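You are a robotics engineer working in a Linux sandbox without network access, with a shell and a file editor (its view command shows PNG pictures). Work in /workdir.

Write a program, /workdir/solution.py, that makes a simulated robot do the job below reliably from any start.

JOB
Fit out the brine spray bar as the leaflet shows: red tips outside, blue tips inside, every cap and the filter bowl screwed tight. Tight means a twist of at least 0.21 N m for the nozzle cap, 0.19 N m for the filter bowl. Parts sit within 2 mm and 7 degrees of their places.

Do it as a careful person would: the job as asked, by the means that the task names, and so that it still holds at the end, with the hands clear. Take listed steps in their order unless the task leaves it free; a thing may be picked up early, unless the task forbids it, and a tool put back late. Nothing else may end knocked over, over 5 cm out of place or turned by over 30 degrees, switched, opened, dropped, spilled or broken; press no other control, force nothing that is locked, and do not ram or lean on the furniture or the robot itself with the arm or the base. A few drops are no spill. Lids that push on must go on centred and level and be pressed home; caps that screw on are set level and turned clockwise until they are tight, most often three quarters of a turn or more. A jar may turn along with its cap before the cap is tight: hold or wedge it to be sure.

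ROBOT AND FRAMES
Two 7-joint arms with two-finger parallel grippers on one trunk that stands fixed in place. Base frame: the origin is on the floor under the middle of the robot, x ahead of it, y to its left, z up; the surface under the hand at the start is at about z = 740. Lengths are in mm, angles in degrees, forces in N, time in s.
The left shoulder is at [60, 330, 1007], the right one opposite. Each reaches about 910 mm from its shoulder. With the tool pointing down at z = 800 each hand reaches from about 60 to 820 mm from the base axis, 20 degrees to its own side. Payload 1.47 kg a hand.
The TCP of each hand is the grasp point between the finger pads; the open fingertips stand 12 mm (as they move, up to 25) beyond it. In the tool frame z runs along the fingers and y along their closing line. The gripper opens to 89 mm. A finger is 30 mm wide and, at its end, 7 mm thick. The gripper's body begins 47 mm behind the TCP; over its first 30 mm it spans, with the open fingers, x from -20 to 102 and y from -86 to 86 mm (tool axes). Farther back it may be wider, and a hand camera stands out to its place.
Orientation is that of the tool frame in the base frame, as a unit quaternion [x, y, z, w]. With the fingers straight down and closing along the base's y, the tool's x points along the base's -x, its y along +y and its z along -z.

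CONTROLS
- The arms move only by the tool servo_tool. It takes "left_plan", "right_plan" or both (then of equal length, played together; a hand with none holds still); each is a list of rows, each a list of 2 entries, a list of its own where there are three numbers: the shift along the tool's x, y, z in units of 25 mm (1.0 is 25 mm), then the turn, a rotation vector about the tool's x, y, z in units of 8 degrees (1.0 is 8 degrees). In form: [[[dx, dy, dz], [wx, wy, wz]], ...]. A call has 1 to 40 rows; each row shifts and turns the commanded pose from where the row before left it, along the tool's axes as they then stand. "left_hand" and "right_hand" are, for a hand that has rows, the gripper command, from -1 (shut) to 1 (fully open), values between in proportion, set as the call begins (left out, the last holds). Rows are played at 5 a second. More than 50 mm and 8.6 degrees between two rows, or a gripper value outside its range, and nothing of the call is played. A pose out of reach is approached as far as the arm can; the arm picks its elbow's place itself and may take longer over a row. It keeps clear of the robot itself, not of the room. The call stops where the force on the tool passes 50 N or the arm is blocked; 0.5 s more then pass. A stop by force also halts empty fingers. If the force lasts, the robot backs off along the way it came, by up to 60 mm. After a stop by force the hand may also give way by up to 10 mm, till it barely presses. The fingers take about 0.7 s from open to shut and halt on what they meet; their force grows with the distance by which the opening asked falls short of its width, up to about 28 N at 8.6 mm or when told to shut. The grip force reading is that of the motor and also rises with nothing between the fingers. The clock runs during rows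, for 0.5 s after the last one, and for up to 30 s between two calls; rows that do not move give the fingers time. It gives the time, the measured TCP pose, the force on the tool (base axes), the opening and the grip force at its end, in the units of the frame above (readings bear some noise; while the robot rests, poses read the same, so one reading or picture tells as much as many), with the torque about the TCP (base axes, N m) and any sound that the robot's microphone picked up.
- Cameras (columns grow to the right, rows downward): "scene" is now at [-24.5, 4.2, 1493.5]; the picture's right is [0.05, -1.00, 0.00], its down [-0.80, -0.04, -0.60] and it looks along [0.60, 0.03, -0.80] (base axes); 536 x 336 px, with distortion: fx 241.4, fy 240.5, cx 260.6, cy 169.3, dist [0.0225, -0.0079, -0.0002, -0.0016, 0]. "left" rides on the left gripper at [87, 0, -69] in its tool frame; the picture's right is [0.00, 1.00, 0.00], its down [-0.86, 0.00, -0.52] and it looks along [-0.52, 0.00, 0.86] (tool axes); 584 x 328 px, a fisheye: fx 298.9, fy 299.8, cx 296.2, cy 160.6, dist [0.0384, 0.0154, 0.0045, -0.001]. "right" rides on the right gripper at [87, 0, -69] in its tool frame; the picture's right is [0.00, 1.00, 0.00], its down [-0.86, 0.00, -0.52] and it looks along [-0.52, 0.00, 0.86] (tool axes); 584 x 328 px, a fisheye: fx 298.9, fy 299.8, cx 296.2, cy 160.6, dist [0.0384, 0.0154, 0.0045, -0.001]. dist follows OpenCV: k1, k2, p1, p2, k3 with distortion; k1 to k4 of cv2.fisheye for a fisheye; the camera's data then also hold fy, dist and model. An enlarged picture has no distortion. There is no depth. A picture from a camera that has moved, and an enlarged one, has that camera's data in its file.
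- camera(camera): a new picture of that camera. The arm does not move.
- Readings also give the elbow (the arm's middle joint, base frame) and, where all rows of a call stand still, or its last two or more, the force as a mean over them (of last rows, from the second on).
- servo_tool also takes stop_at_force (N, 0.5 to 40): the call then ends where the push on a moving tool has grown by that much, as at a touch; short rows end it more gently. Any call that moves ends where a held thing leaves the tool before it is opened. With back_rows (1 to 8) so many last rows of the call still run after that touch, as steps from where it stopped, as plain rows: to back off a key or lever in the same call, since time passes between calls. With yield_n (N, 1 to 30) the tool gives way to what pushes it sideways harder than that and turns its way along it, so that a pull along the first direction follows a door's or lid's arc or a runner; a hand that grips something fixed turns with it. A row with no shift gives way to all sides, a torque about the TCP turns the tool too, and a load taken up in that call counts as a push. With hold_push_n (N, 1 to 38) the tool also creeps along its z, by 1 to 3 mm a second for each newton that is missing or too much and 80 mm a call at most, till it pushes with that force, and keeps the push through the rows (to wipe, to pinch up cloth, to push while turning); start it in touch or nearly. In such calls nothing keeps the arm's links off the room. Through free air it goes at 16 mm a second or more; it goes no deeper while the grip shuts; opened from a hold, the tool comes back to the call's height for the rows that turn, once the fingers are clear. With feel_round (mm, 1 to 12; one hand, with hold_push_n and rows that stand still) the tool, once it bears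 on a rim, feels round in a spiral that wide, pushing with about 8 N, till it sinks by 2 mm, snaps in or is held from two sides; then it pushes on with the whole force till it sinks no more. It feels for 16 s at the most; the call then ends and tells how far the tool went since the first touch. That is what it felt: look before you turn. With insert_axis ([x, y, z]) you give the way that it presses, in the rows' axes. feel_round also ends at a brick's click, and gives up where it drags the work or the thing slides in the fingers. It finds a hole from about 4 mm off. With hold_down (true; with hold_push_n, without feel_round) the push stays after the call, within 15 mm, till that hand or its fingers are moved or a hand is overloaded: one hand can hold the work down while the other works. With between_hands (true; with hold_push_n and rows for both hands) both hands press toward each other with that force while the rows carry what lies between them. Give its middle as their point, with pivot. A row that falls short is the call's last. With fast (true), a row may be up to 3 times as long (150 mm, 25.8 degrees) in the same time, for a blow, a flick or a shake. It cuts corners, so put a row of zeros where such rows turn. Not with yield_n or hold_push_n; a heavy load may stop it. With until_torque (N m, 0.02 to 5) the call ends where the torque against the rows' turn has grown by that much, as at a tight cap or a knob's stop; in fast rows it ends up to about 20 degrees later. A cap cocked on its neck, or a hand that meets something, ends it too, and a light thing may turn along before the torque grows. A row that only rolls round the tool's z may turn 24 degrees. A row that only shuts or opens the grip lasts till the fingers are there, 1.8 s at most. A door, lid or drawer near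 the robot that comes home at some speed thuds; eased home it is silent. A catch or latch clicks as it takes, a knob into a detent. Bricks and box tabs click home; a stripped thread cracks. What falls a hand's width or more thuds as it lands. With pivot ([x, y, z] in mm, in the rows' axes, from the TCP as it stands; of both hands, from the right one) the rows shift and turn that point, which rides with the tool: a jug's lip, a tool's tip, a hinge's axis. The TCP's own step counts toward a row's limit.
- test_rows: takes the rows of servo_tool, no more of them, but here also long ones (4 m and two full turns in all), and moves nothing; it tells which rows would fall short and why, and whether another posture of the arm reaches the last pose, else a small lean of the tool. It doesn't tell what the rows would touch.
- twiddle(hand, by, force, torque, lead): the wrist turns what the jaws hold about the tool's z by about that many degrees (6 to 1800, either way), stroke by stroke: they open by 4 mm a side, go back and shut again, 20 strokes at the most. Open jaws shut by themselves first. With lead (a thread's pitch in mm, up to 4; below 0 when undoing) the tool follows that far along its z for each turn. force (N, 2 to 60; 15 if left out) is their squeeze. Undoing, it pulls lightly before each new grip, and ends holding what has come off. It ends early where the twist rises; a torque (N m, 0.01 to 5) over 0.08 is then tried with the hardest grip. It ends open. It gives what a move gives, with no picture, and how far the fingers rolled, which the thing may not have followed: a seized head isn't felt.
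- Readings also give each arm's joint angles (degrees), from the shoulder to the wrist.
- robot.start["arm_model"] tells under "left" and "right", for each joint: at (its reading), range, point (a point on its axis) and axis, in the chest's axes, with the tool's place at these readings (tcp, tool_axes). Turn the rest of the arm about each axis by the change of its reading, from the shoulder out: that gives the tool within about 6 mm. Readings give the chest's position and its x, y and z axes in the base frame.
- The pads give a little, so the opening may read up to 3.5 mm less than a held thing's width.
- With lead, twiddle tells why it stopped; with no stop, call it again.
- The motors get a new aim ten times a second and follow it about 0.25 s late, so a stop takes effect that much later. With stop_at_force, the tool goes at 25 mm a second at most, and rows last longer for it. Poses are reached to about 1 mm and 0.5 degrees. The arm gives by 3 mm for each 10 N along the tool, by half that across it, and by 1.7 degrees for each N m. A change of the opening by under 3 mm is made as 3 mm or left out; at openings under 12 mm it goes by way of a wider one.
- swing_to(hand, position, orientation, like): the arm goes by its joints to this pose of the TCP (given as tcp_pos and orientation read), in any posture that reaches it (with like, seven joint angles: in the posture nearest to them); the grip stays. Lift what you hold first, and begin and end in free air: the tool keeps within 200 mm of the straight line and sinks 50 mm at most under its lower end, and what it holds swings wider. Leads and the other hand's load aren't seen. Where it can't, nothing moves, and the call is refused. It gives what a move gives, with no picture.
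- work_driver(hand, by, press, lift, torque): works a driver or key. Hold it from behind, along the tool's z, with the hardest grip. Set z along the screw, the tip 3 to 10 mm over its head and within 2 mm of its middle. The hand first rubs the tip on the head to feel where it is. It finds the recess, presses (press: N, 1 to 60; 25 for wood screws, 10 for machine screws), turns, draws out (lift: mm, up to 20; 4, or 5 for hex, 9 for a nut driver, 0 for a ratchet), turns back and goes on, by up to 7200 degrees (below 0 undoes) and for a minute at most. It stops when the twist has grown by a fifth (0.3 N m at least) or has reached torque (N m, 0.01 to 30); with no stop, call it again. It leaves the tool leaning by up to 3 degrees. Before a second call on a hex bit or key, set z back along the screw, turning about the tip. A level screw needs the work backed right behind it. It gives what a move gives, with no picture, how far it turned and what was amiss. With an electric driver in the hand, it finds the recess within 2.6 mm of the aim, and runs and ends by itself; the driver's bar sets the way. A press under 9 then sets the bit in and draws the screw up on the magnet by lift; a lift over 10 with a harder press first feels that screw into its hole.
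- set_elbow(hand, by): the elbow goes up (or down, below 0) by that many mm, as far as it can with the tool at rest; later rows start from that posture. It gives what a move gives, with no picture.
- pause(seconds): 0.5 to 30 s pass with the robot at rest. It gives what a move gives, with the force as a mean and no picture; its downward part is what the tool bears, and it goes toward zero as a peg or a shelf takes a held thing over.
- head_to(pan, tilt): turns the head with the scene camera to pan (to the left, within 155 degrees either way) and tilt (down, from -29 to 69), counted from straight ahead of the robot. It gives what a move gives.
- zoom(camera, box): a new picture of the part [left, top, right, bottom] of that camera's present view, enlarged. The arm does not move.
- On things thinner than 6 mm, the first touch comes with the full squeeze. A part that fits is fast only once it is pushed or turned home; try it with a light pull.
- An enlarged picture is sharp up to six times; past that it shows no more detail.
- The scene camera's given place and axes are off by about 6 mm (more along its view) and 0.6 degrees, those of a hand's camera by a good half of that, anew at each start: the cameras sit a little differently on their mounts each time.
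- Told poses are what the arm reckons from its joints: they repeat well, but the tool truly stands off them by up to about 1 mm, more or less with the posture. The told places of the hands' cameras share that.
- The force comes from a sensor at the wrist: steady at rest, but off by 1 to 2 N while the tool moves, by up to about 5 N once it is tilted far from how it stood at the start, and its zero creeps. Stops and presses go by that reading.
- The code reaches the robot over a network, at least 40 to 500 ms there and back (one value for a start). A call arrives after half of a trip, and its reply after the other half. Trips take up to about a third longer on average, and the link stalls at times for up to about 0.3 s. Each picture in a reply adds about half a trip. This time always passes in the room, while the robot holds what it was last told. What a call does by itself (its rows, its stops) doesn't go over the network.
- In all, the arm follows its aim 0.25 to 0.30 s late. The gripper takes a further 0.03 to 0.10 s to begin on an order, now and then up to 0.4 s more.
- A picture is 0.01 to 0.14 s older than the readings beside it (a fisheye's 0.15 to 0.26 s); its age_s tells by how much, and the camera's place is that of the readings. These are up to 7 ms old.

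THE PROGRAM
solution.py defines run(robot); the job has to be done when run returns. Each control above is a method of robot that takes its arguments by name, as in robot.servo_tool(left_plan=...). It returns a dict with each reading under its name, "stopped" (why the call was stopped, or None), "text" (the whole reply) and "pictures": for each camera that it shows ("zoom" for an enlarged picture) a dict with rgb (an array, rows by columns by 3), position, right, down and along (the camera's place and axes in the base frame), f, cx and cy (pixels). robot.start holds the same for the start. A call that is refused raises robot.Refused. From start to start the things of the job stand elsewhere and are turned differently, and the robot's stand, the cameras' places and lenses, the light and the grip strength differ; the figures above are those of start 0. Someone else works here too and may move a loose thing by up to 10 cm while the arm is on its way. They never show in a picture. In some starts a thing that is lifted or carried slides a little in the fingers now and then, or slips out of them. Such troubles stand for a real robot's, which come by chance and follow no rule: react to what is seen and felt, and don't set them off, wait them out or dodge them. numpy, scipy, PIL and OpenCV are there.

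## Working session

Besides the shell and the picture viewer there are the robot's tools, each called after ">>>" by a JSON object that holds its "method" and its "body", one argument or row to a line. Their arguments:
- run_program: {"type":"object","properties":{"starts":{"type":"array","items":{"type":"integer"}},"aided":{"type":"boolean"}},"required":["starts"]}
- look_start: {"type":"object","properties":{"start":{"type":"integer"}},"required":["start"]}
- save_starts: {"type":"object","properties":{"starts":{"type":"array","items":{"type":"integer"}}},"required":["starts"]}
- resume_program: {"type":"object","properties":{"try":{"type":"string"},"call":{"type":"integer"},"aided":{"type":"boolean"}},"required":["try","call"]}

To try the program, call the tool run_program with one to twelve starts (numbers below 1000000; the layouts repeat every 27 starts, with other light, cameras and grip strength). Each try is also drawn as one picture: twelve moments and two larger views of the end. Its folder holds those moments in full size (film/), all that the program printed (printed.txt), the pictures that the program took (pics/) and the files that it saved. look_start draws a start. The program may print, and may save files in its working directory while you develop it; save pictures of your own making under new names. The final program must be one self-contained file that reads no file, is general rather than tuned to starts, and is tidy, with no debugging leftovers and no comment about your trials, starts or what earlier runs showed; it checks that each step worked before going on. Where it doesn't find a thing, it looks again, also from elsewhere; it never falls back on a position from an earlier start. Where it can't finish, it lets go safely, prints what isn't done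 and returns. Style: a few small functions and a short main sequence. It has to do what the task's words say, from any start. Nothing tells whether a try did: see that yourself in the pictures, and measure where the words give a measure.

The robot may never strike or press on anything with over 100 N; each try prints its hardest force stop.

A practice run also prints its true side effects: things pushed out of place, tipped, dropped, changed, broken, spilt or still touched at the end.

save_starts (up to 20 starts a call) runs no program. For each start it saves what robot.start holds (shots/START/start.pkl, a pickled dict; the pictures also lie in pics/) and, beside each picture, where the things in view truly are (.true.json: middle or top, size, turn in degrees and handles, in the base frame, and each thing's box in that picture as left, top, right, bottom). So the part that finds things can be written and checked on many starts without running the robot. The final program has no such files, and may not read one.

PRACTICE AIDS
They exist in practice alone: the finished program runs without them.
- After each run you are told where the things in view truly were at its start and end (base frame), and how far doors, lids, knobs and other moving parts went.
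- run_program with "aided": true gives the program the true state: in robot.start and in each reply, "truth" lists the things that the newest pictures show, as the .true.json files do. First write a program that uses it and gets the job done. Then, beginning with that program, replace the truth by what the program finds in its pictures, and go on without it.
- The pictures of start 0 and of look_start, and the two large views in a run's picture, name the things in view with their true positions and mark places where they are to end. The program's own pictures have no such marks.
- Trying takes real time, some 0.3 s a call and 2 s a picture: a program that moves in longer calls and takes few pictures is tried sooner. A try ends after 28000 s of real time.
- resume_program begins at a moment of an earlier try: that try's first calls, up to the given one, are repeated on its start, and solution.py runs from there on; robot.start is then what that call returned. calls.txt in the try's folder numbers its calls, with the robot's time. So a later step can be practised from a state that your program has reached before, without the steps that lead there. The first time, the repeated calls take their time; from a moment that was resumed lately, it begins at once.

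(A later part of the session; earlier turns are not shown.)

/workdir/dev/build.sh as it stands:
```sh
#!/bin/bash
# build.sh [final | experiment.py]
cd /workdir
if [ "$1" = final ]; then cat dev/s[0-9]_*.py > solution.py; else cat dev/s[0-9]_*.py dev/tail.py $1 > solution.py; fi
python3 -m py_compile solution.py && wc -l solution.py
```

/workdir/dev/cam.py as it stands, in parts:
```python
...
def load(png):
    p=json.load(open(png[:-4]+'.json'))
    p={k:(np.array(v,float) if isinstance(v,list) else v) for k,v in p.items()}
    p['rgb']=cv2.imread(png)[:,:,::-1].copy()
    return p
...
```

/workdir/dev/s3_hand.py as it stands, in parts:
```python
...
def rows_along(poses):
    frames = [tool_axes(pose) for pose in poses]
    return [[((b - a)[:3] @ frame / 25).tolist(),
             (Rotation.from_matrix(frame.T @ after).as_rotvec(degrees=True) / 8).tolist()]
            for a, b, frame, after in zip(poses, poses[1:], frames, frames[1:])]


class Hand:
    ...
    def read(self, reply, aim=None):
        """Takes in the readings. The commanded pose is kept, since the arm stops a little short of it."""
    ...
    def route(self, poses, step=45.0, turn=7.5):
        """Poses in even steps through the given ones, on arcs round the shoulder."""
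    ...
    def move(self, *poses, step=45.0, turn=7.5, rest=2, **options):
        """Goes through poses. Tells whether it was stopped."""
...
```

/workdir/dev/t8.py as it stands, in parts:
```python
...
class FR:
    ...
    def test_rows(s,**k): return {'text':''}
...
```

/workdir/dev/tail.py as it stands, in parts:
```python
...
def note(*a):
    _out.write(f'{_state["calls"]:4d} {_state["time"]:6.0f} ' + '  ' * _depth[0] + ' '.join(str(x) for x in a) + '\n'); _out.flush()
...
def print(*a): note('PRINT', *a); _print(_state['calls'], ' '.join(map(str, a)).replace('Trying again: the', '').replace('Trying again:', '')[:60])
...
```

```bash
cd /workdir; grep -n "choose_grasp.*None" runs/023_start9/log.txt | head -5; W=220 dev/lg 023_start9 0 9999 "detect|refine|find_landmark|place_fixture|settle|elbow" | tail -60 | head -45; tail -30 runs/023_start9/calls.txt | cut -c1-250
```

```text
103: 128    251   choose_grasp <strainer [647.39, 250.99, 746.4] t85.0 b-3 s0.53> 95 -> (G[left [658.9 250.3 770.  176.6   0.  -20. ] rel184 (27, 15) held[-2.8  0.  26.1]], Goal[[730.6 279.3] None 0])  
107: 132    257   choose_grasp <strainer [648.22, 251.97, 746.39] t85.0 b-2 s0.87> 95 -> (G[left [659.7 251.6 769.9 178.    0.  -20. ] rel185 (27, 15) held[-2.8  0.  26.1]], Goal[[730.6 279.3] None 0])  
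235: 296    478   choose_grasp <strainer [444.43, 140.87, 754.0] t0.0 b127 s0.45> 255 -> None  (1.1s)
288: 356    533   choose_grasp <strainer [444.43, 140.87, 754.0] t0.0 b127 s0.45> 335 -> None  (1.0s)
335: 398    576   choose_grasp <strainer [446.35, 143.22, 754.0] t0.0 b-161 s0.76> 335 -> None  (1.2s)
1236 2111 choose_grasp <cap [665.84, -69.04, 748.0] t0.0 b-154 s0.41> 335 -> None (25.3s)
1236 2111 PRINT Trying again: no way was found to take the cap.
1236 2111 > take_stock 
1252 2180 <take_stock -> None 
1253 2180 choose_grasp <cap [564.0, -216.36, 748.0] t0.0 b-8 s0.69> 335 -> (G[right [564. -216.4 767.7 309.8 0. 0. ] rel297 (43, 31) held[0. -0. 19.7]], Goal[[649.2 -214.5] 335 0.0]) 
1254 2184 > look_at right [564. -216.4 767.7 309.8 0. 0. ] <cap [564.0, -216.36, 748.0] t0.0 b-8 s0.69>
1256 2186 <look_at -> <cap [566.31, -216.71, 748.01] t180.0 b41 s1.00> 
1256 2186 choose_grasp <cap [566.31, -216.71, 748.01] t180.0 b41 s1.00> 335 -> None (4.5s)
1256 2186 PRINT Trying again: no way was found to take the cap.
1256 2186 > take_stock 
1272 2223 <take_stock -> None 
1273 2223 choose_grasp <cap [567.29, -216.15, 748.0] t0.0 b-78 s0.85> 335 -> (G[right [567.3 -216.2 767.7 139.8 0. 0. ] rel127 (43, 31) held[-0. -0. 19.7]], Goal[[649.2 -214.5] 335 0.0]) 
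1274 2228 > look_at right [567.3 -216.2 767.7 139.8 0. 0. ] <cap [567.29, -216.15, 748.0] t0.0 b-78 s0.85>
1276 2230 <look_at -> <cap [567.48, -216.69, 748.01] t180.0 b-39 s0.98> 
1276 2230 choose_grasp <cap [567.48, -216.69, 748.01] t180.0 b-39 s0.98> 335 -> None (4.2s)
1276 2230 PRINT Trying again: no way was found to take the cap.
1276 2230 > take_stock 
1292 2268 <take_stock -> None 
1293 2268 choose_grasp <cap [565.52, -213.64, 748.0] t0.0 b-37 s0.89> 335 -> (G[right [565.5 -213.6 767.7 139.8 0. 0. ] rel127 (43, 31) held[-0. 0. 19.7]], Goal[[649.2 -214.5] 335 0.0]) 
1294 2273 > look_at right [565.5 -213.6 767.7 139.8 0. 0. ] <cap [565.52, -213.64, 748.0] t0.0 b-37 s0.89>
1296 2275 <look_at -> <cap [567.92, -216.9, 748.01] t180.0 b-89 s0.97> 
1296 2275 choose_grasp <cap [567.92, -216.9, 748.01] t180.0 b-89 s0.97> 335 -> None (4.1s)
1296 2275 PRINT Trying again: no way was found to take the cap.
1296 2275 > take_stock 
1312 2311 <take_stock -> None 
1313 2311 choose_grasp <cap [566.93, -217.23, 748.0] t0.0 b-78 s0.65> 335 -> (G[right [566.9 -217.2 767.7 139.8 0. 0. ] rel127 (43, 31) held[-0. -0. 19.7]], Goal[[649.2 -214.5] 335 0.0]) 
1314 2316 > look_at right [566.9 -217.2 767.7 139.8 0. 0. ] <cap [566.93, -217.23, 748.0] t0.0 b-78 s0.65>
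1316 2320 <look_at -> <cap [567.68, -216.68, 748.01] t180.0 b-20 s0.97> 
1316 2320 choose_grasp <cap [567.68, -216.68, 748.01] t180.0 b-20 s0.97> 335 -> None (4.8s)
1316 2320 PRINT Trying again: no way was found to take the cap.
1316 2320 > take_stock 
1334 2367 <take_stock -> None 
1335 2367 choose_grasp <cap [564.7, -218.73, 748.0] t0.0 b54 s0.89> 335 -> (G[right [564.7 -218.7 767.7 309.8 0. 0. ] rel297 (43, 31) held[-0. -0. 19.7]], Goal[[649.2 -214.5] 335 0.0]) 
1336 2371 > look_at right [564.7 -218.7 767.7 309.8 0. 0. ] <cap [564.7, -218.73, 748.0] t0.0 b54 s0.89>
1338 2373 <look_at -> <cap [566.19, -216.88, 748.0] t180.0 b16 s1.00> 
1338 2373 choose_grasp <cap [566.19, -216.88, 748.0] t180.0 b16 s1.00> 335 -> None (4.4s)
1338 2373 PRINT Trying again: no way was found to take the cap.
1338 2373 > take_stock 
1355 2411 <take_stock -> None 
1356 2411 choose_grasp <cap [567.29, -216.14, 748.0] t0.0 b-65 s0.79> 335 -> (G[right [567.3 -216.1 767.7 139.8 0. 0. ] rel127 (43, 31) held[-0. -0. 19.7]], Goal[[649.2 -214.5] 335 0.0]) 
1357 2416 > look_at right [567.3 -216.1 767.7 139.8 0. 0. ] <cap [567.29, -216.14, 748.0] t0.0 b-65 s0.79>
1359 2418 <look_at -> <cap [567.77, -216.71, 748.01] t180.0 b-116 s0.98> 
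1359 2418 choose_grasp <cap [567.77, -216.71, 748.01] t180.0 b-116 s0.98> 335 -> None (4.7s)
1359 2418 PRINT Trying again: no way was found to take the cap.
1359 2418 > take_stock 
1374 2456.2 s servo_tool
1375 2456.3 s zoom
1376 2459.8 s test_rows
1377 2461.3 s servo_tool
1378 2463.6 s servo_tool
1379 2463.8 s zoom
1380 2470.8 s servo_tool
1381 2474.8 s servo_tool
1382 2478.7 s servo_tool
1383 2479.8 s servo_tool
1384 2479.9 s zoom
1385 2482.5 s servo_tool
1386 2483.6 s servo_tool
1387 2483.8 s zoom
1388 2485.2 s servo_tool
1389 2490.4 s servo_tool
1390 2495.1 s servo_tool
1391 2496.6 s servo_tool
1392 2496.8 s zoom
1393 2499.3 s servo_tool
1394 2500.4 s servo_tool
1395 2500.6 s zoom
1396 2503.2 s test_rows
1397 2504.7 s servo_tool
1398 2508.8 s servo_tool
1399 2509.0 s zoom
1400 2516.6 s servo_tool
1401 2517.9 s servo_tool
1402 2519.2 s servo_tool
1403 2523.3 s servo_tool
```

```bash
cd /workdir; sed -n 268,298p runs/023_start9/calls.txt | cut -c1-250 | head -8; W=220 dev/lg 023_start9 240 345 "detect|refine|find_landmark|place_fixture|settle" | head -50; ls runs/023_start9; grep -n "test_rows" runs/0*/log.txt | cut -c1-300 | head
```

```text
268 471.3 s servo_tool
269 477.2 s servo_tool
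270 478.4 s set_elbow
271 478.5 s zoom
272 479.3 s test_rows
273 479.4 s test_rows
274 479.6 s test_rows
275 479.8 s test_rows
 242 438 elbow [-32.5, 61.6, 147.3] e1231 -> at [513.6 -0.1 879.2 89.8 -0.2 0.1] w27.3 F[-0.1, 0.8, -0.4] Tz0.0 q[-27.6, 59.7, 144.4] e1239
 250 448 grip 0 -> None w14.7 gf28.1 
 252 451 > insert right (27, 15) Goal[[649.3 -54.5] 175 0.0]
 255 455 elbow [-38.9, 76.2, 133.8] e1169 -> at [648.7 -60.9 899.7 89.9 0. 0. ] w14.7 F[0.1, 0.5, -0.5] Tz0.0 q[-38.9, 76.2, 133.8] e1169
 256 455 examine_load -> None <strainer [-6.18, -0.15, 31.12] t179.1 b72 s0.92>[0.005, 0.014, -1.0] 
 258 458 elbow [-38.6, 77.9, 133.2] e1165 -> at [649.8 -60.9 899.4 89.8 1. 0. ] w14.7 F[-0.2, 0.5, -0.3] Tz0.0 q[-38.6, 77.9, 133.2] e1165
 259 460 feel [649.6 -60.5 868.2 90. 0.8 0.3] -> False at [649.6 -60.7 867.5 89.8 1.1 0.1] w14.7 F[0.0, 0.5, -0.2] Tz0.0 q[-40.2, 74.2, 134.3] e1156 
 264 467 feel [649.6 -60.5 845.2 90. 0.8 0.3] -> False at [649.1 -60.6 844.7 89.8 1. 0.5] w14.7 F[-0.1, -0.1, -0.1] Tz0.0 q[-41.6, 72.2, 135.2] e1149 
 270 478 elbow [-60.9, 85.2, -33.2] e1119 -> at [648.8 -54.5 879.5 264.9 -0.2 -0.2] w26.4 F[-0.2, 1.0, 0.1] Tz0.0 q[-42.9, 75.9, -39.1] e1156
 271 478 inspect right strainer 175 48 -> None 
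 271 478 > fit strainer 255
 272 478 test_rows: right hand would fall short: row 3, 4, 5, 6 (row 3: joint 1 at its end (1 is at the shoulder); short by 90.0 mm and 2.0 degrees; another posture of the arm reaches the last pose)
 273 478 test_rows: right hand would fall short: row 3, 4, 5, 6 (row 3: joint 1 at its end (1 is at the shoulder); short by 90.0 mm and 2.0 degrees; another posture of the arm reaches the last pose)
 274 478 test_rows: right hand would fall short: row 3, 4, 5, 6 (row 3: joint 1 at its end (1 is at the shoulder); short by 90.0 mm and 4.0 degrees; another posture of the arm reaches the last pose)
 275 478 test_rows: right hand would fall short: row 3, 4, 5, 6 (row 3: joint 1 at its end (1 is at the shoulder); short by 90.0 mm and 5.0 degrees; another posture of the arm reaches the last pose)
 276 478 test_rows: right hand would fall short: row 3, 4, 5, 6 (row 3: joint 1 at its end (1 is at the shoulder); short by 90.0 mm and 8.0 degrees; another posture of the arm reaches the last pose)
 277 478 test_rows: right hand would fall short: row 3, 4, 5, 6 (row 3: joint 1 at its end (1 is at the shoulder); short by 90.0 mm and 8.0 degrees; another posture of the arm reaches the last pose)
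 278 478 test_rows: right hand would fall short: row 3, 4, 5, 6 (row 3: joint 1 at its end (1 is at the shoulder); short by 90.0 mm and 11.0 degrees; another posture of the arm reaches the last pose)
 279 478 test_rows: right hand would fall short: row 3, 4, 5, 6 (row 3: joint 1 at its end (1 is at the shoulder); short by 90.0 mm and 11.0 degrees; another posture of the arm reaches the last pose)
 280 478 test_rows: right hand would fall short: row 3, 4, 5, 6 (row 3: joint 1 at its end (1 is at the shoulder); short by 90.0 mm and 14.0 degrees; another posture of the arm reaches the last pose)
 281 478 test_rows: right hand would fall short: row 3, 4, 5, 6 (row 3: joint 1 at its end (1 is at the shoulder); short by 90.0 mm and 15.0 degrees; another posture of the arm reaches the last pose)
 282 478 test_rows: right hand would fall short: row 3, 4, 5, 6 (row 3: joint 1 at its end (1 is at the shoulder); short by 90.0 mm and 18.0 degrees; another posture of the arm reaches the last pose)
 283 478 test_rows: right hand would fall short: row 3, 4, 5, 6 (row 3: joint 1 at its end (1 is at the shoulder); short by 90.0 mm and 18.0 degrees; another posture of the arm reaches the last pose)
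 284 478 test_rows: right hand would fall short: row 3, 4, 5, 6 (row 3: joint 1 at its end (1 is at the shoulder); short by 90.0 mm and 21.0 degrees; another posture of the arm reaches the last pose)
 285 478 test_rows: right hand would fall short: row 3, 4, 5, 6 (row 3: joint 1 at its end (1 is at the shoulder); short by 90.0 mm and 20.0 degrees; another posture of the arm reaches the last pose)
 286 478 test_rows: right hand would fall short: row 3, 4, 5, 6 (row 3: joint 1 at its end (1 is at the shoulder); short by 90.0 mm and 23.0 degrees; another posture of the arm reaches the last pose)
 287 478 test_rows: right hand would fall short: row 3, 4, 5, 6 (row 3: joint 1 at its end (1 is at the shoulder); short by 90.0 mm and 24.0 degrees; another posture of the arm reaches the last pose)
 288 478 test_rows: right hand would fall short: row 3, 4, 5, 6, 7 (row 3: joint 1 at its end (1 is at the shoulder); short by 9.0 mm and 3.0 degrees; another posture of the arm reaches the last pose)
 289 478 test_rows: right hand would fall short: row 3, 4, 5, 6, 7 (row 3: joint 1 at its end (1 is at the shoulder); short by 9.0 mm and 3.0 degrees; another posture of the arm reaches the last pose)
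 290 478 test_rows: right hand would fall short: row 4, 5, 6, 7 (row 4: joint 1 at its end (1 is at the shoulder); short by 93.0 mm and 32.0 degrees; another posture of the arm reaches the last pose)
 291 478 test_rows: right hand would fall short: row 4, 5, 6, 7 (row 4: joint 1 at its end (1 is at the shoulder); short by 93.0 mm and 32.0 degrees; another posture of the arm reaches the last pose)
 292 478 test_rows: right hand would fall short: row 3, 4, 5, 6, 7 (row 3: joint 1 at its end (1 is at the shoulder); short by 9.0 mm and 3.0 degrees; another posture of the arm reaches the last pose)
 293 478 test_rows: right hand would fall short: row 3, 4, 5, 6, 7 (row 3: joint 1 at its end (1 is at the shoulder); short by 9.0 mm and 3.0 degrees; another posture of the arm reaches the last pose)
 294 478 test_rows: right hand would fall short: row 4, 5, 6, 7, 8 (row 4: joint 1 at its end (1 is at the shoulder); short by 31.0 mm and 13.0 degrees; another posture of the arm reaches the last pose)
 295 478 test_rows: right hand would fall short: row 4, 5, 6, 7, 8 (row 4: joint 1 at its end (1 is at the shoulder); short by 31.0 mm and 13.0 degrees; another posture of the arm reaches the last pose)
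 296 478 test_rows: right hand would fall short: row 4, 5, 6, 7, 8 (row 4: joint 1 at its end (1 is at the shoulder); short by 29.0 mm and 13.0 degrees; another posture of the arm reaches the last pose)
 296 478 choose_grasp <strainer [444.43, 140.87, 754.0] t0.0 b127 s0.45> 255 -> None (1.1s)
 297 478 choose_grasp <strainer [501.74, -100.48, 746.4] t85.0 b-129 s0.49> 255 -> (G[right [485.2 -120.8 767.3 230.8 0. 64. ] rel205 (27, 15) held[-7.3 0. 32.7]], Goal[[649.4 -134.4] 255 0.0]) (1.4s)
 298 486 > look_at right [485.2 -120.8 767.3 230.8 0. 64. ] <strainer [501.74, -100.48, 746.4] t85.0 b-129 s0.49>
 300 488 <look_at -> <strainer [501.64, -97.47, 746.4] t85.0 b-127 s0.75> 
 301 488 choose_grasp <strainer [501.64, -97.47, 746.4] t85.0 b-127 s0.75> 255 -> (G[right [486. -118.5 767.3 233.5 0. 64. ] rel207 (27, 15) held[-7.3 -0. 32.7]], Goal[[649.4 -134.4] 255 0.0]) (1.5s)
 301 488 > take G[right [486. -118.5 767.3 233.5 0. 64. ] rel207 (27, 15) held[-7.3 -0. 32.7]]
 302 492 grip 27 -> None w26.4 gf0.1 
 305 497 elbow [-37.3, -36.7, -31.4] e1208 -> at [485.5 -118.2 880.1 233.3 0.1 63.9] w26.4 F[-0.4, 1.0, -0.6] Tz-0.1 q[-54.5, -55.6, 0.3] e1253
 313 508 grip 0 -> None w14.7 gf27.6 
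 315 511 > insert right (27, 15) Goal[[649.4 -134.4] 255 0.0]
 318 518 elbow [-61.6, 93.0, -49.1] e1156 -> at [646.6 -116.2 896.6 279.9 -0.2 -20.8] w14.7 F[0.2, 0.7, -0.2] Tz-0.02 q[-59.7, 91.7, -49.6] e1160
 319 518 examine_load -> None <strainer [-7.87, 0.57, 33.66] t159.8 b-174 s0.87>[-0.344, -0.034, -0.938] 
 322 522 elbow [-58.9, 93.5, -51.3] e1155 -> at [646.9 -115.6 897.9 279.8 -1.7 -20.1] w14.7 F[0.8, 0.3, -0.5] Tz-0.05 q[-58.9, 93.5, -51.3] e1155
 323 524 feel [646.5 -115.7 865.9 280. -2. -20.1] -> False at [646.8 -114.9 865.5 279.8 -1.7 -20.1] w14.7 F[-0.2, 0.4, 0.5] Tz0.0 q[-60.5, 90.6, -49.4] e1145 
calls.txt
film
film.png
log.txt
pics
printed.txt
solution.py
state.pkl
runs/016_start0/log.txt:137: 167    292   test_rows: right hand would fall short: row 6, 7, 8, 9, 10 (row 6: the arm would meet the other arm; short by 99.0 mm and 9.0 degrees; another posture of the arm reaches the last pose)
runs/016_start0/log.txt:138: 168    292   test_rows: right hand would fall short: row 6, 7, 8, 9, 10 (row 6: the arm would meet the other arm; short by 99.0 mm and 10.0 degrees; another posture of the arm reaches the last pose)
runs/016_start0/log.txt:139: 169    292   test_rows: right hand would fall short: row 6, 7, 8, 9, 10 (row 6: the arm would meet the other arm; short by 101.0 mm and 12.0 degrees; another posture of the arm reaches the last pose)
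runs/016_start0/log.txt:140: 170    292   test_rows: right hand would fall short: row 6, 7, 8, 9 (row 6: the arm would meet the other arm; short by 107.0 mm and 14.0 degrees; another posture of the arm reaches the last pose)
runs/016_start0/log.txt:141: 171    292   test_rows: right hand would fall short: row 6, 7, 8, 9, 10 (row 6: the arm would meet the other arm; short by 112.0 mm and 15.0 degrees; another posture of the arm reaches the last pose)
runs/016_start0/log.txt:142: 172    292   test_rows: right hand would fall short: row 6, 7, 8, 9, 10 (row 6: the arm would meet the other arm; short by 99.0 mm and 8.0 degrees; another posture of the arm reaches the last pose)
runs/016_start0/log.txt:143: 173    292   test_rows: right hand would fall short: row 6, 7, 8, 9, 10, 11, 12 (row 6: the arm would meet the other arm; short by 121.0 mm and 25.0 degrees; another posture of the arm reaches the last pose)
runs/016_start0/log.txt:144: 174    292   test_rows: right hand would fall short: row 6, 7, 8, 9, 10, 11, 12 (row 6: the arm would meet the other arm; short by 122.0 mm and 24.0 degrees; another posture of the arm reaches the last pose)
runs/016_start0/log.txt:145: 175    292   test_rows: right hand would fall short: row 6, 7, 8, 9, 10, 11, 12 (row 6: the arm would meet the other arm; short by 117.0 mm and 26.0 degrees; another posture of the arm reaches the last pose)
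runs/016_start0/log.txt:146: 176    292   test_rows: right hand would fall short: row 8, 9, 10, 11, 12, 13, 14, 15, 16 (row 8: the arm would meet the other arm; short by 103.0 mm and 29.0 degrees; another posture of the arm reaches the last pose)
```

```bash
cd /workdir; python3 -c "
import pickle,numpy as np
for n in (0,9,12):
    s=pickle.load(open(f'shots/{n}/start.pkl','rb'))
    print(n,s['chest position'],s['chest axes'],s['head pan, tilt'])
    if n==0:
      for side in ('left','right'):
        m=s['arm_model'][side]
        for k in m: print(side,k,np.round(np.array(m[k]),2).tolist())
"; cat runs/0*/log.txt | grep -o "row [0-9]*: [a-z 0-9]*" | sed 's/row [0-9]*: //' | sort | uniq -c; cat dev/truths.py; cat dev/t9.py
```

```text
0 [0.1, -0.0, 1006.9] [[1.0, -0.0004, 0.0], [0.0004, 1.0, 0.0], [0.0, 0.0, 1.0]] [3.1, 53.1]
left at [38.9, -15.83, -14.68, 125.48, -4.2, 69.96, -153.83]
left range [[-175.0, 175.0], [-116.0, 118.0], [-175.0, 175.0], [-3.0, 181.0], [-175.0, 175.0], [-95.0, 178.0], [-175.0, 175.0]]
left point [[60.0, 330.0, 0.0], [60.0, 330.0, 0.0], [-2.2, 380.2, 281.9], [44.2, 359.9, 295.7], [359.1, 211.2, 250.7], [359.1, 211.2, 250.7], [427.2, 177.7, 153.6]]
left axis [[0.0, 0.0, -1.0], [0.63, 0.78, 0.0], [0.21, -0.17, -0.96], [0.42, 0.91, -0.07], [-0.84, 0.41, 0.34], [0.44, 0.9, -0.0], [0.0, -0.0, 1.0]]
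    134 joint 1 at its end 
      1 joint 2
     50 joint 7 at its end 
    358 the arm would meet the other arm
     67 the arm would meet the robot
import json,glob,numpy as np
def things(s):
    out={}
    for f in glob.glob(f'/workdir/shots/{s}/pics/*.true.json'):
        for t in json.load(open(f))['things']: out[(t['name'],tuple(t['centre']))]=t
    return list(out.values())
import sys; sys.path.insert(0,'dev')
from t8 import *
def why(b,part,top=4):
  cols=b.columns(without=part); things_=[c for t in b.fixtures()+b.fitted+b.loose if t is not part for c in [t]*len(list(t.columns()))]
  for h in b.hands:
    res=[]
    for cost,yaw,style in grasp_options(h,part,b.bar.yaw):
        g=grasp_at(h,part,yaw,*style); pts=np.vstack([hand_points(w) for w in g.widths])@tool_axes(g.pose).T+g.pose[:3]; st=h.strain(shifted(g.pose,110*UP))
        if st==np.inf or pts[:,2].min()<TABLE+.9: continue
        G=gaps(cols,pts); i,j=np.unravel_index(G.argmin(),G.shape)
        res.append((round(float(G.min()),1),round(yaw),style,int(j),getattr(getattr(things_[j],'kind',0),'name',''),((pts[i]-b.bar.origin)@spun(b.bar.yaw*UP)).round().tolist(),round(float(st),1)))
    for r in sorted(res,key=lambda r:-r[0])[:top]: print(h.side,r)
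if __name__=='__main__':
    b=bench_of(0); why(b,[p for p in b.loose if abs(p.middle[0]-580)<1][0],2)
    for n in (5,15):
        b=bench_of(n); p=[p for p in b.loose if p.kind is BOWL][0]; print(n,p.axis@spun(b.bar.yaw*UP)); why(b,p,3)Traceback (most recent call last):
    return bound(*args, **kwds)
numpy._core._exceptions._UFuncOutputCastingError: Cannot cast ufunc 'multiply' output from dtype('float64') to dtype('bool') with casting rule 'same_kind'

During handling of the above exception, another exception occurred:

Traceback (most recent call last):
  File "<string>", line 9, in <module>
    for k in m: print(side,k,np.round(np.array(m[k]),2).tolist())
                             ~~~~~~~~^^^^^^^^^^^^^^^^^^
numpy._core._exceptions._UFuncOutputCastingError: Cannot cast ufunc 'multiply' output from dtype('float64') to dtype('bool') with casting rule 'same_kind'
```

```bash
cd /workdir; grep -n "GO from" runs/023_start6/log.txt | head -3 | cut -c1-700; n=$(grep -m1 "GO from" runs/023_start6/log.txt | awk '{print $1}'); W=230 dev/lg 023_start6 $((n-22)) $((n+20)) "detect|refine|find_landmark|place_fixture|settle"
```

```text
171: 223    413   GO from [763.9  -3.  881.2 366.3   0.  -15. ] to [ 255.2 -595.9 1050.   246.3    0.     0. ] at [766.4 -78.5 892.9 358.4   0.1 -13.8] w47.2 F[0.3, -0.1, 0.4] Tz0.01 q[-16.1, 87.0, -157.4] e983 time_s: 412.6 left_tcp_pos: [243.4, 605.4, 1049.4] left_orientation: [0.882, 0.472, 0.001, 0.002] left_force: [0.0, -0.5, 0.0] left_torque: [0.07, 0.0, 0.0] left_width: 0.0 left_grip_force: 19.9 left_joint angles: [-20.3, -33.6, -27.5, 130.0, -14.8, 80.8, 15.0] left_elbow: [-64.0, 309.8, 1277.0] rig
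175: 225    415     GO from [765.6 -79.2 893.4 358.1   0.  -13.5] to [ 255.2 -595.9 1050.   246.3    0.     0. ] at [767.7 -88.2 894.9 357.5  -0.1 -13.2] w47.2 F[0.2, -0.1, 0.3] Tz0.01 q[-16.1, 87.6, -157.1] e986 time_s: 414.9 left_tcp_pos: [243.2, 605.5, 1049.4] left_orientation: [0.881, 0.473, 0.001, 0.001] left_force: [0.0, -0.6, -0.2] left_torque: [0.09, 0.0, -0.01] left_width: 0.0 left_grip_force: 19.7 left_joint angles: [-20.3, -33.6, -27.5, 130.0, -14.9, 80.8, 15.0] left_elbow: [-64.0, 309.8, 1277.0] 
179: 227    417     GO from [766.9 -89.  895.5 357.2   0.  -13. ] to [ 255.2 -595.9 1050.   246.3    0.     0. ] at [767.8 -98.3 896.1 355.9  -0.5 -12.7] w47.2 F[-0.1, -0.3, 0.2] Tz0.02 q[-16.3, 88.5, -156.3] e988 time_s: 417.2 left_tcp_pos: [243.1, 605.6, 1049.4] left_orientation: [0.881, 0.473, 0.001, 0.001] left_force: [0.1, -0.6, -0.2] left_torque: [0.08, 0.02, -0.01] left_width: 0.0 left_grip_force: 19.8 left_joint angles: [-20.3, -33.6, -27.5, 130.0, -14.9, 80.8, 15.0] left_elbow: [-64.0, 309.8, 1277.0]
 201 359 grip 0 -> None w14.9 gf27.7 
 203 362 > insert right (27, 15) Goal[[699.8 -134.6] 255 0.0]
 206 366 examine_load -> None <strainer [0.21, 0.27, 30.42] t179.4 b-71 s0.92>[0.003, -0.01, -1.0] 
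 208 369 feel [699.5 -134.7 867.4 200. -0.6 0.2] -> False at [699.3 -134.9 867.3 200.3 -0.4 0.3] w14.9 F[0.4, -0.2, -0.1] Tz0.0 q[-18.4, 68.6, 5.6] e1168 
 213 377 feel [699.5 -134.7 844.4 200. -0.6 0.2] -> False at [699.7 -134.5 844.4 200.2 -0.4 0.2] w14.9 F[-0.4, -0.6, 1.1] Tz0.0 q[-18.7, 66.1, 5.8] e1162 
 216 380 inspect right strainer 255 48 -> None 
 216 380 > fit strainer 335
 217 380 choose_grasp <strainer [777.78, -1.44, 746.4] t85.0 b-174 s0.57> 335 -> (G[right [766.3 -2.7 769.9 366.3 0. -20. ] rel341 (27, 15) held[-2.8 -0. 26.1]], Goal[[500. -400.8] None 0]) (9.3s)
 218 391 > look_at right [766.3 -2.7 769.9 366.3 0. -20. ] <strainer [777.78, -1.44, 746.4] t85.0 b-174 s0.57>
 221 400 <look_at -> <strainer [775.62, -2.79, 746.39] t85.0 b-170 s0.89> 
 223 413 GO from [763.9 -3. 881.2 366.3 0. -15. ] to [255.2 -595.9 1050. 246.3 0. 0. ] at [766.4 -78.5 892.9 358.4 0.1 -13.8] w47.2 F[0.3, -0.1, 0.4] Tz0.01 q[-16.1, 87.0, -157.4] e983 time_s: 412.6 left_tcp_pos: [243.4, 605.4, 10
 223 413 ! choose_grasp Trouble('the right hand did not get to where it was sent')
 223 413 PRINT Trying again: the right hand did not get to where it was sent.
 223 413 > take_stock 
 225 415 GO from [765.6 -79.2 893.4 358.1 0. -13.5] to [255.2 -595.9 1050. 246.3 0. 0. ] at [767.7 -88.2 894.9 357.5 -0.1 -13.2] w47.2 F[0.2, -0.1, 0.3] Tz0.01 q[-16.1, 87.6, -157.1] e986 time_s: 414.9 left_tcp_pos: [243.2, 605.5,
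 225 415 ! take_stock Trouble('the right hand did not get to where it was sent')
 225 415 PRINT Trying again: the right hand did not get to where it was sent.
 225 415 > take_stock 
 227 417 GO from [766.9 -89. 895.5 357.2 0. -13. ] to [255.2 -595.9 1050. 246.3 0. 0. ] at [767.8 -98.3 896.1 355.9 -0.5 -12.7] w47.2 F[-0.1, -0.3, 0.2] Tz0.02 q[-16.3, 88.5, -156.3] e988 time_s: 417.2 left_tcp_pos: [243.1, 605.6,
 227 417 ! take_stock Trouble('the right hand did not get to where it was sent')
 227 417 PRINT Trying again: the right hand did not get to where it was sent.
 227 417 > take_stock 
 229 420 GO from [767. -99. 896.9 355.7 -0.2 -12.5] to [255.2 -595.9 1050. 246.3 0. 0. ] at [768.7 -107.8 898.7 355. -0.6 -12.2] w47.2 F[0.0, -0.6, 0.1] Tz0.03 q[-16.2, 89.1, -156.1] e991 time_s: 419.5 left_tcp_pos: [243.1, 605.6,
 229 420 ! take_stock Trouble('the right hand did not get to where it was sent')
 229 420 PRINT Trying again: the right hand did not get to where it was sent.
 229 420 > take_stock 
 231 422 GO from [768. -108.6 899.5 354.7 -0.4 -12.1] to [255.2 -595.9 1050. 246.3 0. 0. ] at [768.8 -118.4 901.1 353.5 -0.6 -11.8] w47.2 F[-0.2, -0.2, 0.4] Tz0.02 q[-16.2, 90.0, -155.4] e992 time_s: 421.8 left_tcp_pos: [243.1, 60
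 231 422 ! take_stock Trouble('the right hand did not get to where it was sent')
 231 422 PRINT Trying again: the right hand did not get to where it was sent.
 231 422 > take_stock 
 233 424 GO from [768. -119.1 901.9 353.2 -0.5 -11.5] to [255.2 -595.9 1050. 246.3 0. 0. ] at [769.6 -128.1 902.7 352.4 -0.6 -11.2] w47.2 F[-0.1, -0.8, -0.1] Tz0.02 q[-16.2, 90.5, -155.2] e995 time_s: 424.1 left_tcp_pos: [243.0, 6
 233 424 ! take_stock Trouble('the right hand did not get to where it was sent')
 233 424 PRINT Trying again: the right hand did not get to where it was sent.
 233 424 > take_stock 
 235 426 GO from [768.9 -128.9 903.5 352.2 -0.4 -11.1] to [255.2 -595.9 1050. 246.3 0. 0. ] at [769.4 -137.5 904.5 351.3 -0.8 -10.8] w47.2 F[0.0, -0.7, 0.2] Tz0.03 q[-16.1, 91.3, -154.8] e996 time_s: 426.4 left_tcp_pos: [243.1, 60
 235 426 ! take_stock Trouble('the right hand did not get to where it was sent')
 235 426 PRINT Trying again: the right hand did not get to where it was sent.
 235 426 > take_stock 
 237 429 GO from [768.6 -138.3 905.3 351. -0.5 -10.5] to [255.2 -595.9 1050. 246.3 0. 0. ] at [769.5 -148.5 907.2 350.1 -0.8 -10.3] w47.2 F[-0.1, -0.1, -0.1] Tz0.01 q[-16.0, 92.1, -154.5] e998 time_s: 428.9 left_tcp_pos: [243.1, 6
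 237 429 ! take_stock Trouble('the right hand did not get to where it was sent')
 237 429 PRINT Trying again: the right hand did not get to where it was sent.
 237 429 > take_stock 
 239 431 GO from [768.8 -149.1 908. 349.9 -0.6 -10.1] to [255.2 -595.9 1050. 246.3 0. 0. ] at [769.2 -157.8 909.6 348.7 -0.8 -10.3] w47.2 F[0.1, -0.9, 0.2] Tz0.03 q[-19.3, 93.0, -154.0] e997 time_s: 431.2 left_tcp_pos: [243.1, 605
 239 431 ! take_stock Trouble('the right hand did not get to where it was sent')
 239 431 PRINT Trying again: the right hand did not get to where it was sent.
 239 431 > take_stock 
 241 434 GO from [768.4 -158.4 910.1 348.5 -0.6 -10.1] to [255.2 -595.9 1050. 246.3 0. 0. ] at [768.3 -167.6 910.9 347.7 -1. -9.7] w47.2 F[-0.2, -0.1, 0.3] Tz0.01 q[-19.3, 94.0, -153.8] e997 time_s: 433.5 left_tcp_pos: [243.1, 605
 241 434 ! take_stock Trouble('the right hand did not get to where it was sent')
 241 434 PRINT Trying again: the right hand did not get to where it was sent.
 241 434 > take_stock 
 243 436 GO from [767.6 -168.4 911.7 347.5 -0.8 -9.6] to [255.2 -595.9 1050. 246.3 0. 0. ] at [768.5 -178.2 914.2 346.3 -1.5 -9.4] w47.2 F[0.7, -0.1, 0.1] Tz0.0 q[-19.5, 94.5, -153.0] e1002 time_s: 435.8 left_tcp_pos: [243.1, 605.
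 243 436 ! take_stock Trouble('the right hand did not get to where it was sent')
 243 436 PRINT Trying again: the right hand did not get to where it was sent.
 243 436 > take_stock 
```

```bash
cd /workdir; sed -n 219,225p runs/023_start6/calls.txt; cat > /tmp/exp.py <<'EOF'
def experiment(robot):
    h = Hand.__new__(Hand); h.robot, h.side, h.sign = robot, 'right', -1; h.shoulder = np.array([60,-330,1007.]); h.held=None
    h.read(robot.start); note(h.pose, h.joints); note(robot.start['text'][:1500])
    r = robot.set_elbow(hand='right', by=200); h.read(r); note('elbow', r['text'][:200], h.joints, r['right_elbow'])
    to = np.array([255.2,-595.9,1050,246.3,0,0])
    way = h.route([h.aim, to]); r = robot.test_rows(right_plan=rows_along(way)); note(r['text'])
    h.move(to); note(h.pose, h.joints, _state['last']['text'][:1500])
EOF
dev/build.sh /tmp/exp.py
```

```text
219 392.4 s servo_tool
220 399.9 s servo_tool
221 400.1 s zoom
222 411.2 s servo_tool
223 412.6 s servo_tool
224 413.9 s servo_tool
225 414.9 s servo_tool
1381 solution.py
```

>>> {"method": "resume_program", "body": {
  "try": "023_start6",
  "call": 223
}}

```text
start 6: the program ran to its end; ended at 417 s after 3 calls; force stops 0; side effects: none; picture: runs/024_start6/film.png
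truly, at the start (base frame, mm): tip strainer middle [750.0, 178.0, 754.0], turned 27.0 degrees; red spray tip middle [708.0, -311.0, 749.0], turned 138.0 degrees; tip strainer middle [655.0, 5.0, 754.0], turned -58.0 degrees; blue spray tip middle [596.0, -30.0, 749.0], turned -42.0 degrees; tip strainer middle [640.0, 413.0, 754.0], turned 45.0 degrees; tip strainer middle [652.0, -139.0, 754.0], turned 153.0 degrees; red spray tip middle [579.0, -316.0, 749.0], turned -167.0 degrees; filter screen middle [624.0, -189.0, 770.0], turned -106.0 degrees; nozzle cap middle [671.0, 188.0, 748.0], turned 19.0 degrees; nozzle cap middle [498.0, -38.0, 748.0], turned 153.0 degrees; nozzle cap middle [586.0, -86.0, 748.0], turned -83.0 degrees; nozzle cap middle [539.0, -152.0, 748.0], turned 66.0 degrees; filter bowl middle [505.0, 180.0, 765.0], turned 12.0 degrees; strainer block middle [590.0, 120.0, 749.0], turned -90.0 degrees
truly, at the end (base frame, mm): tip strainer middle [775.0, -3.0, 746.0], turned -74.0 degrees; red spray tip middle [708.0, -311.0, 749.0], turned 138.0 degrees; tip strainer middle [700.0, -55.0, 802.0], turned -55.0 degrees; blue spray tip middle [596.0, -30.0, 749.0], turned -42.0 degrees; tip strainer middle [700.0, 24.0, 802.0], turned 124.0 degrees; blue spray tip middle [739.0, -193.0, 749.0], turned -166.0 degrees; tip strainer middle [700.0, -135.0, 802.0], turned 143.0 degrees; red spray tip middle [579.0, -316.0, 749.0], turned -167.0 degrees; filter screen middle [624.0, -189.0, 770.0], turned -106.0 degrees; nozzle cap middle [671.0, 188.0, 748.0], turned 19.0 degrees; nozzle cap middle [498.0, -38.0, 748.0], turned 153.0 degrees; nozzle cap middle [586.0, -86.0, 748.0], turned -83.0 degrees; nozzle cap middle [539.0, -152.0,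 748.0], turned 66.0 degrees; filter bowl middle [505.0, 180.0, 765.0], turned 12.0 degrees; leaflet middle [939.0, 15.0, 873.0], turned -72.0 degrees; strainer block middle [590.0, 120.0, 749.0], turned -90.0 degrees
```

```bash
cd /workdir; cat runs/024_start6/log.txt | cut -c1-600
```

```text
   0      0 [766.2 -78.4 893.  358.4   0.1 -13.8] [22.2, 84.6, 10.8, -4.4, -16.1, 87.0, -157.4]
   0      0 time_s: 412.6
left_tcp_pos: [243.4, 605.5, 1049.6]
left_orientation: [0.882, 0.472, 0.001, 0.001]
left_force: [0.0, -0.5, 0.0]
left_torque: [0.07, 0.0, 0.0]
left_width: 0.0
left_grip_force: 19.8
left_joint angles: [-20.3, -33.6, -27.5, 130.0, -14.8, 80.8, 15.0]
left_elbow: [-64.0, 309.8, 1277.1]
right_tcp_pos: [766.2, -78.4, 893.0]
right_orientation: [0.014, 0.993, -0.001, 0.12]
right_force: [0.3, -0.1, 0.4]
right_torque: [0.03, 0.05, 0.01]
right_width: 47.2
right_grip_force: 0.1
right_joint angles: [22.2, 84.6, 10.8, -4.4, -16.1, 87.0, -157.4]
right_elbow: [331.0, -209.0, 983.1]
right hand out of reach, approached as far as the arm can: row 2 (row 2: joint 4 at its end (1 is at the shoulder); short by 12.0 mm and 1.0 degrees)
right joints allow a turn about the tool's z of: [330.0, -10.0]
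chest position: [0.0, 0.1, 1007.0]
chest axes: [[1.0, -0.0001, 0.0], [0.0001, 1.0, 0.0], [0.0, 0.0, 1.0]]
head pan, tilt: [1.3, 49.0]
   1    416 elbow time_s: 415.7
left_tcp_pos: [243.1, 605.7, 1049.5]
left_orientation: [0.881, 0.473, 0.001, 0.001]
left_force: [0.1, -0.7, -0.2]
left_torque: [0.09, 0.01, 0.0]
left_width: 0.0
left_grip_force: 19.7
lef [22.2, 84.5, 10.8, -4.2, -16.2, 86.9, -157.4] [331.0, -209.1, 984.0]
   2    416 test_rows: right hand would fall short: row 1, 2, 3, 4, 5, 6, 7, 8, 9, 10, 11, 12, 13, 14, 15, 16, 17, 18, 19, 20, 21, 22, 23, 24 (row 1: joint 4 at its end (1 is at the shoulder); short by 34.0 mm and 3.0 degre
   2    416 right hand would fall short: row 1, 2, 3, 4, 5, 6, 7, 8, 9, 10, 11, 12, 13, 14, 15, 16, 17, 18, 19, 20, 21, 22, 23, 24 (row 1: joint 4 at its end (1 is at the shoulder); short by 34.0 mm and 3.0 degrees; another posture of the arm reaches the last pose)
   3    417 [767.6 -88.1 894.4 357.3  -0.  -13.2] [21.4, 84.1, 10.9, -3.9, -16.1, 87.6, -157.1] time_s: 416.9
left_tcp_pos: [243.2, 605.6, 1049.6]
left_orientation: [0.881, 0.473, 0.001, 0.001]
left_force: [-0.1, -0.7, 0.0]
left_torque: [0.1, -0.02, 0.0]
left_width: 0.0
left_grip_force: 19.9
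left_joint angles: [-20.3, -33.6, -27.5, 130.0, -14.8, 80.8, 15.0]
left_elbow: [-64.0, 309.8, 1277.1]
right_tcp_pos: [767.6, -88.1, 894.4]
right_orientation: [0.023, 0.993, -0.003, 0.115]
right_force: [0.3, -0.1, 0.6]
right_torque: [0.02, 0.05, 0.01]
right_width: 47.2
right_grip_force: 0.0
right_joint angles: [21.4, 84.1, 10.9, -3.9, -16.1, 87.6, -157.1]
right_elbow: [333.2, -213.0, 985.9]
right hand out of reach, approached as far as the arm can: row 1 (row 1: joint 4 at its end (1 is at the shoulder); short by 34.0 mm and 3.0 degrees)
right joints allow a turn about the tool's z of: [330.0, -10.0]
chest position: [0.0, 0.1, 1007.0]
chest axes: [[1.0, 0.0, 0.0], [0.0, 1.0, 0.0], [0.0, 0.0, 1.0]]
head pan, tilt: [1.3, 49.0]
```

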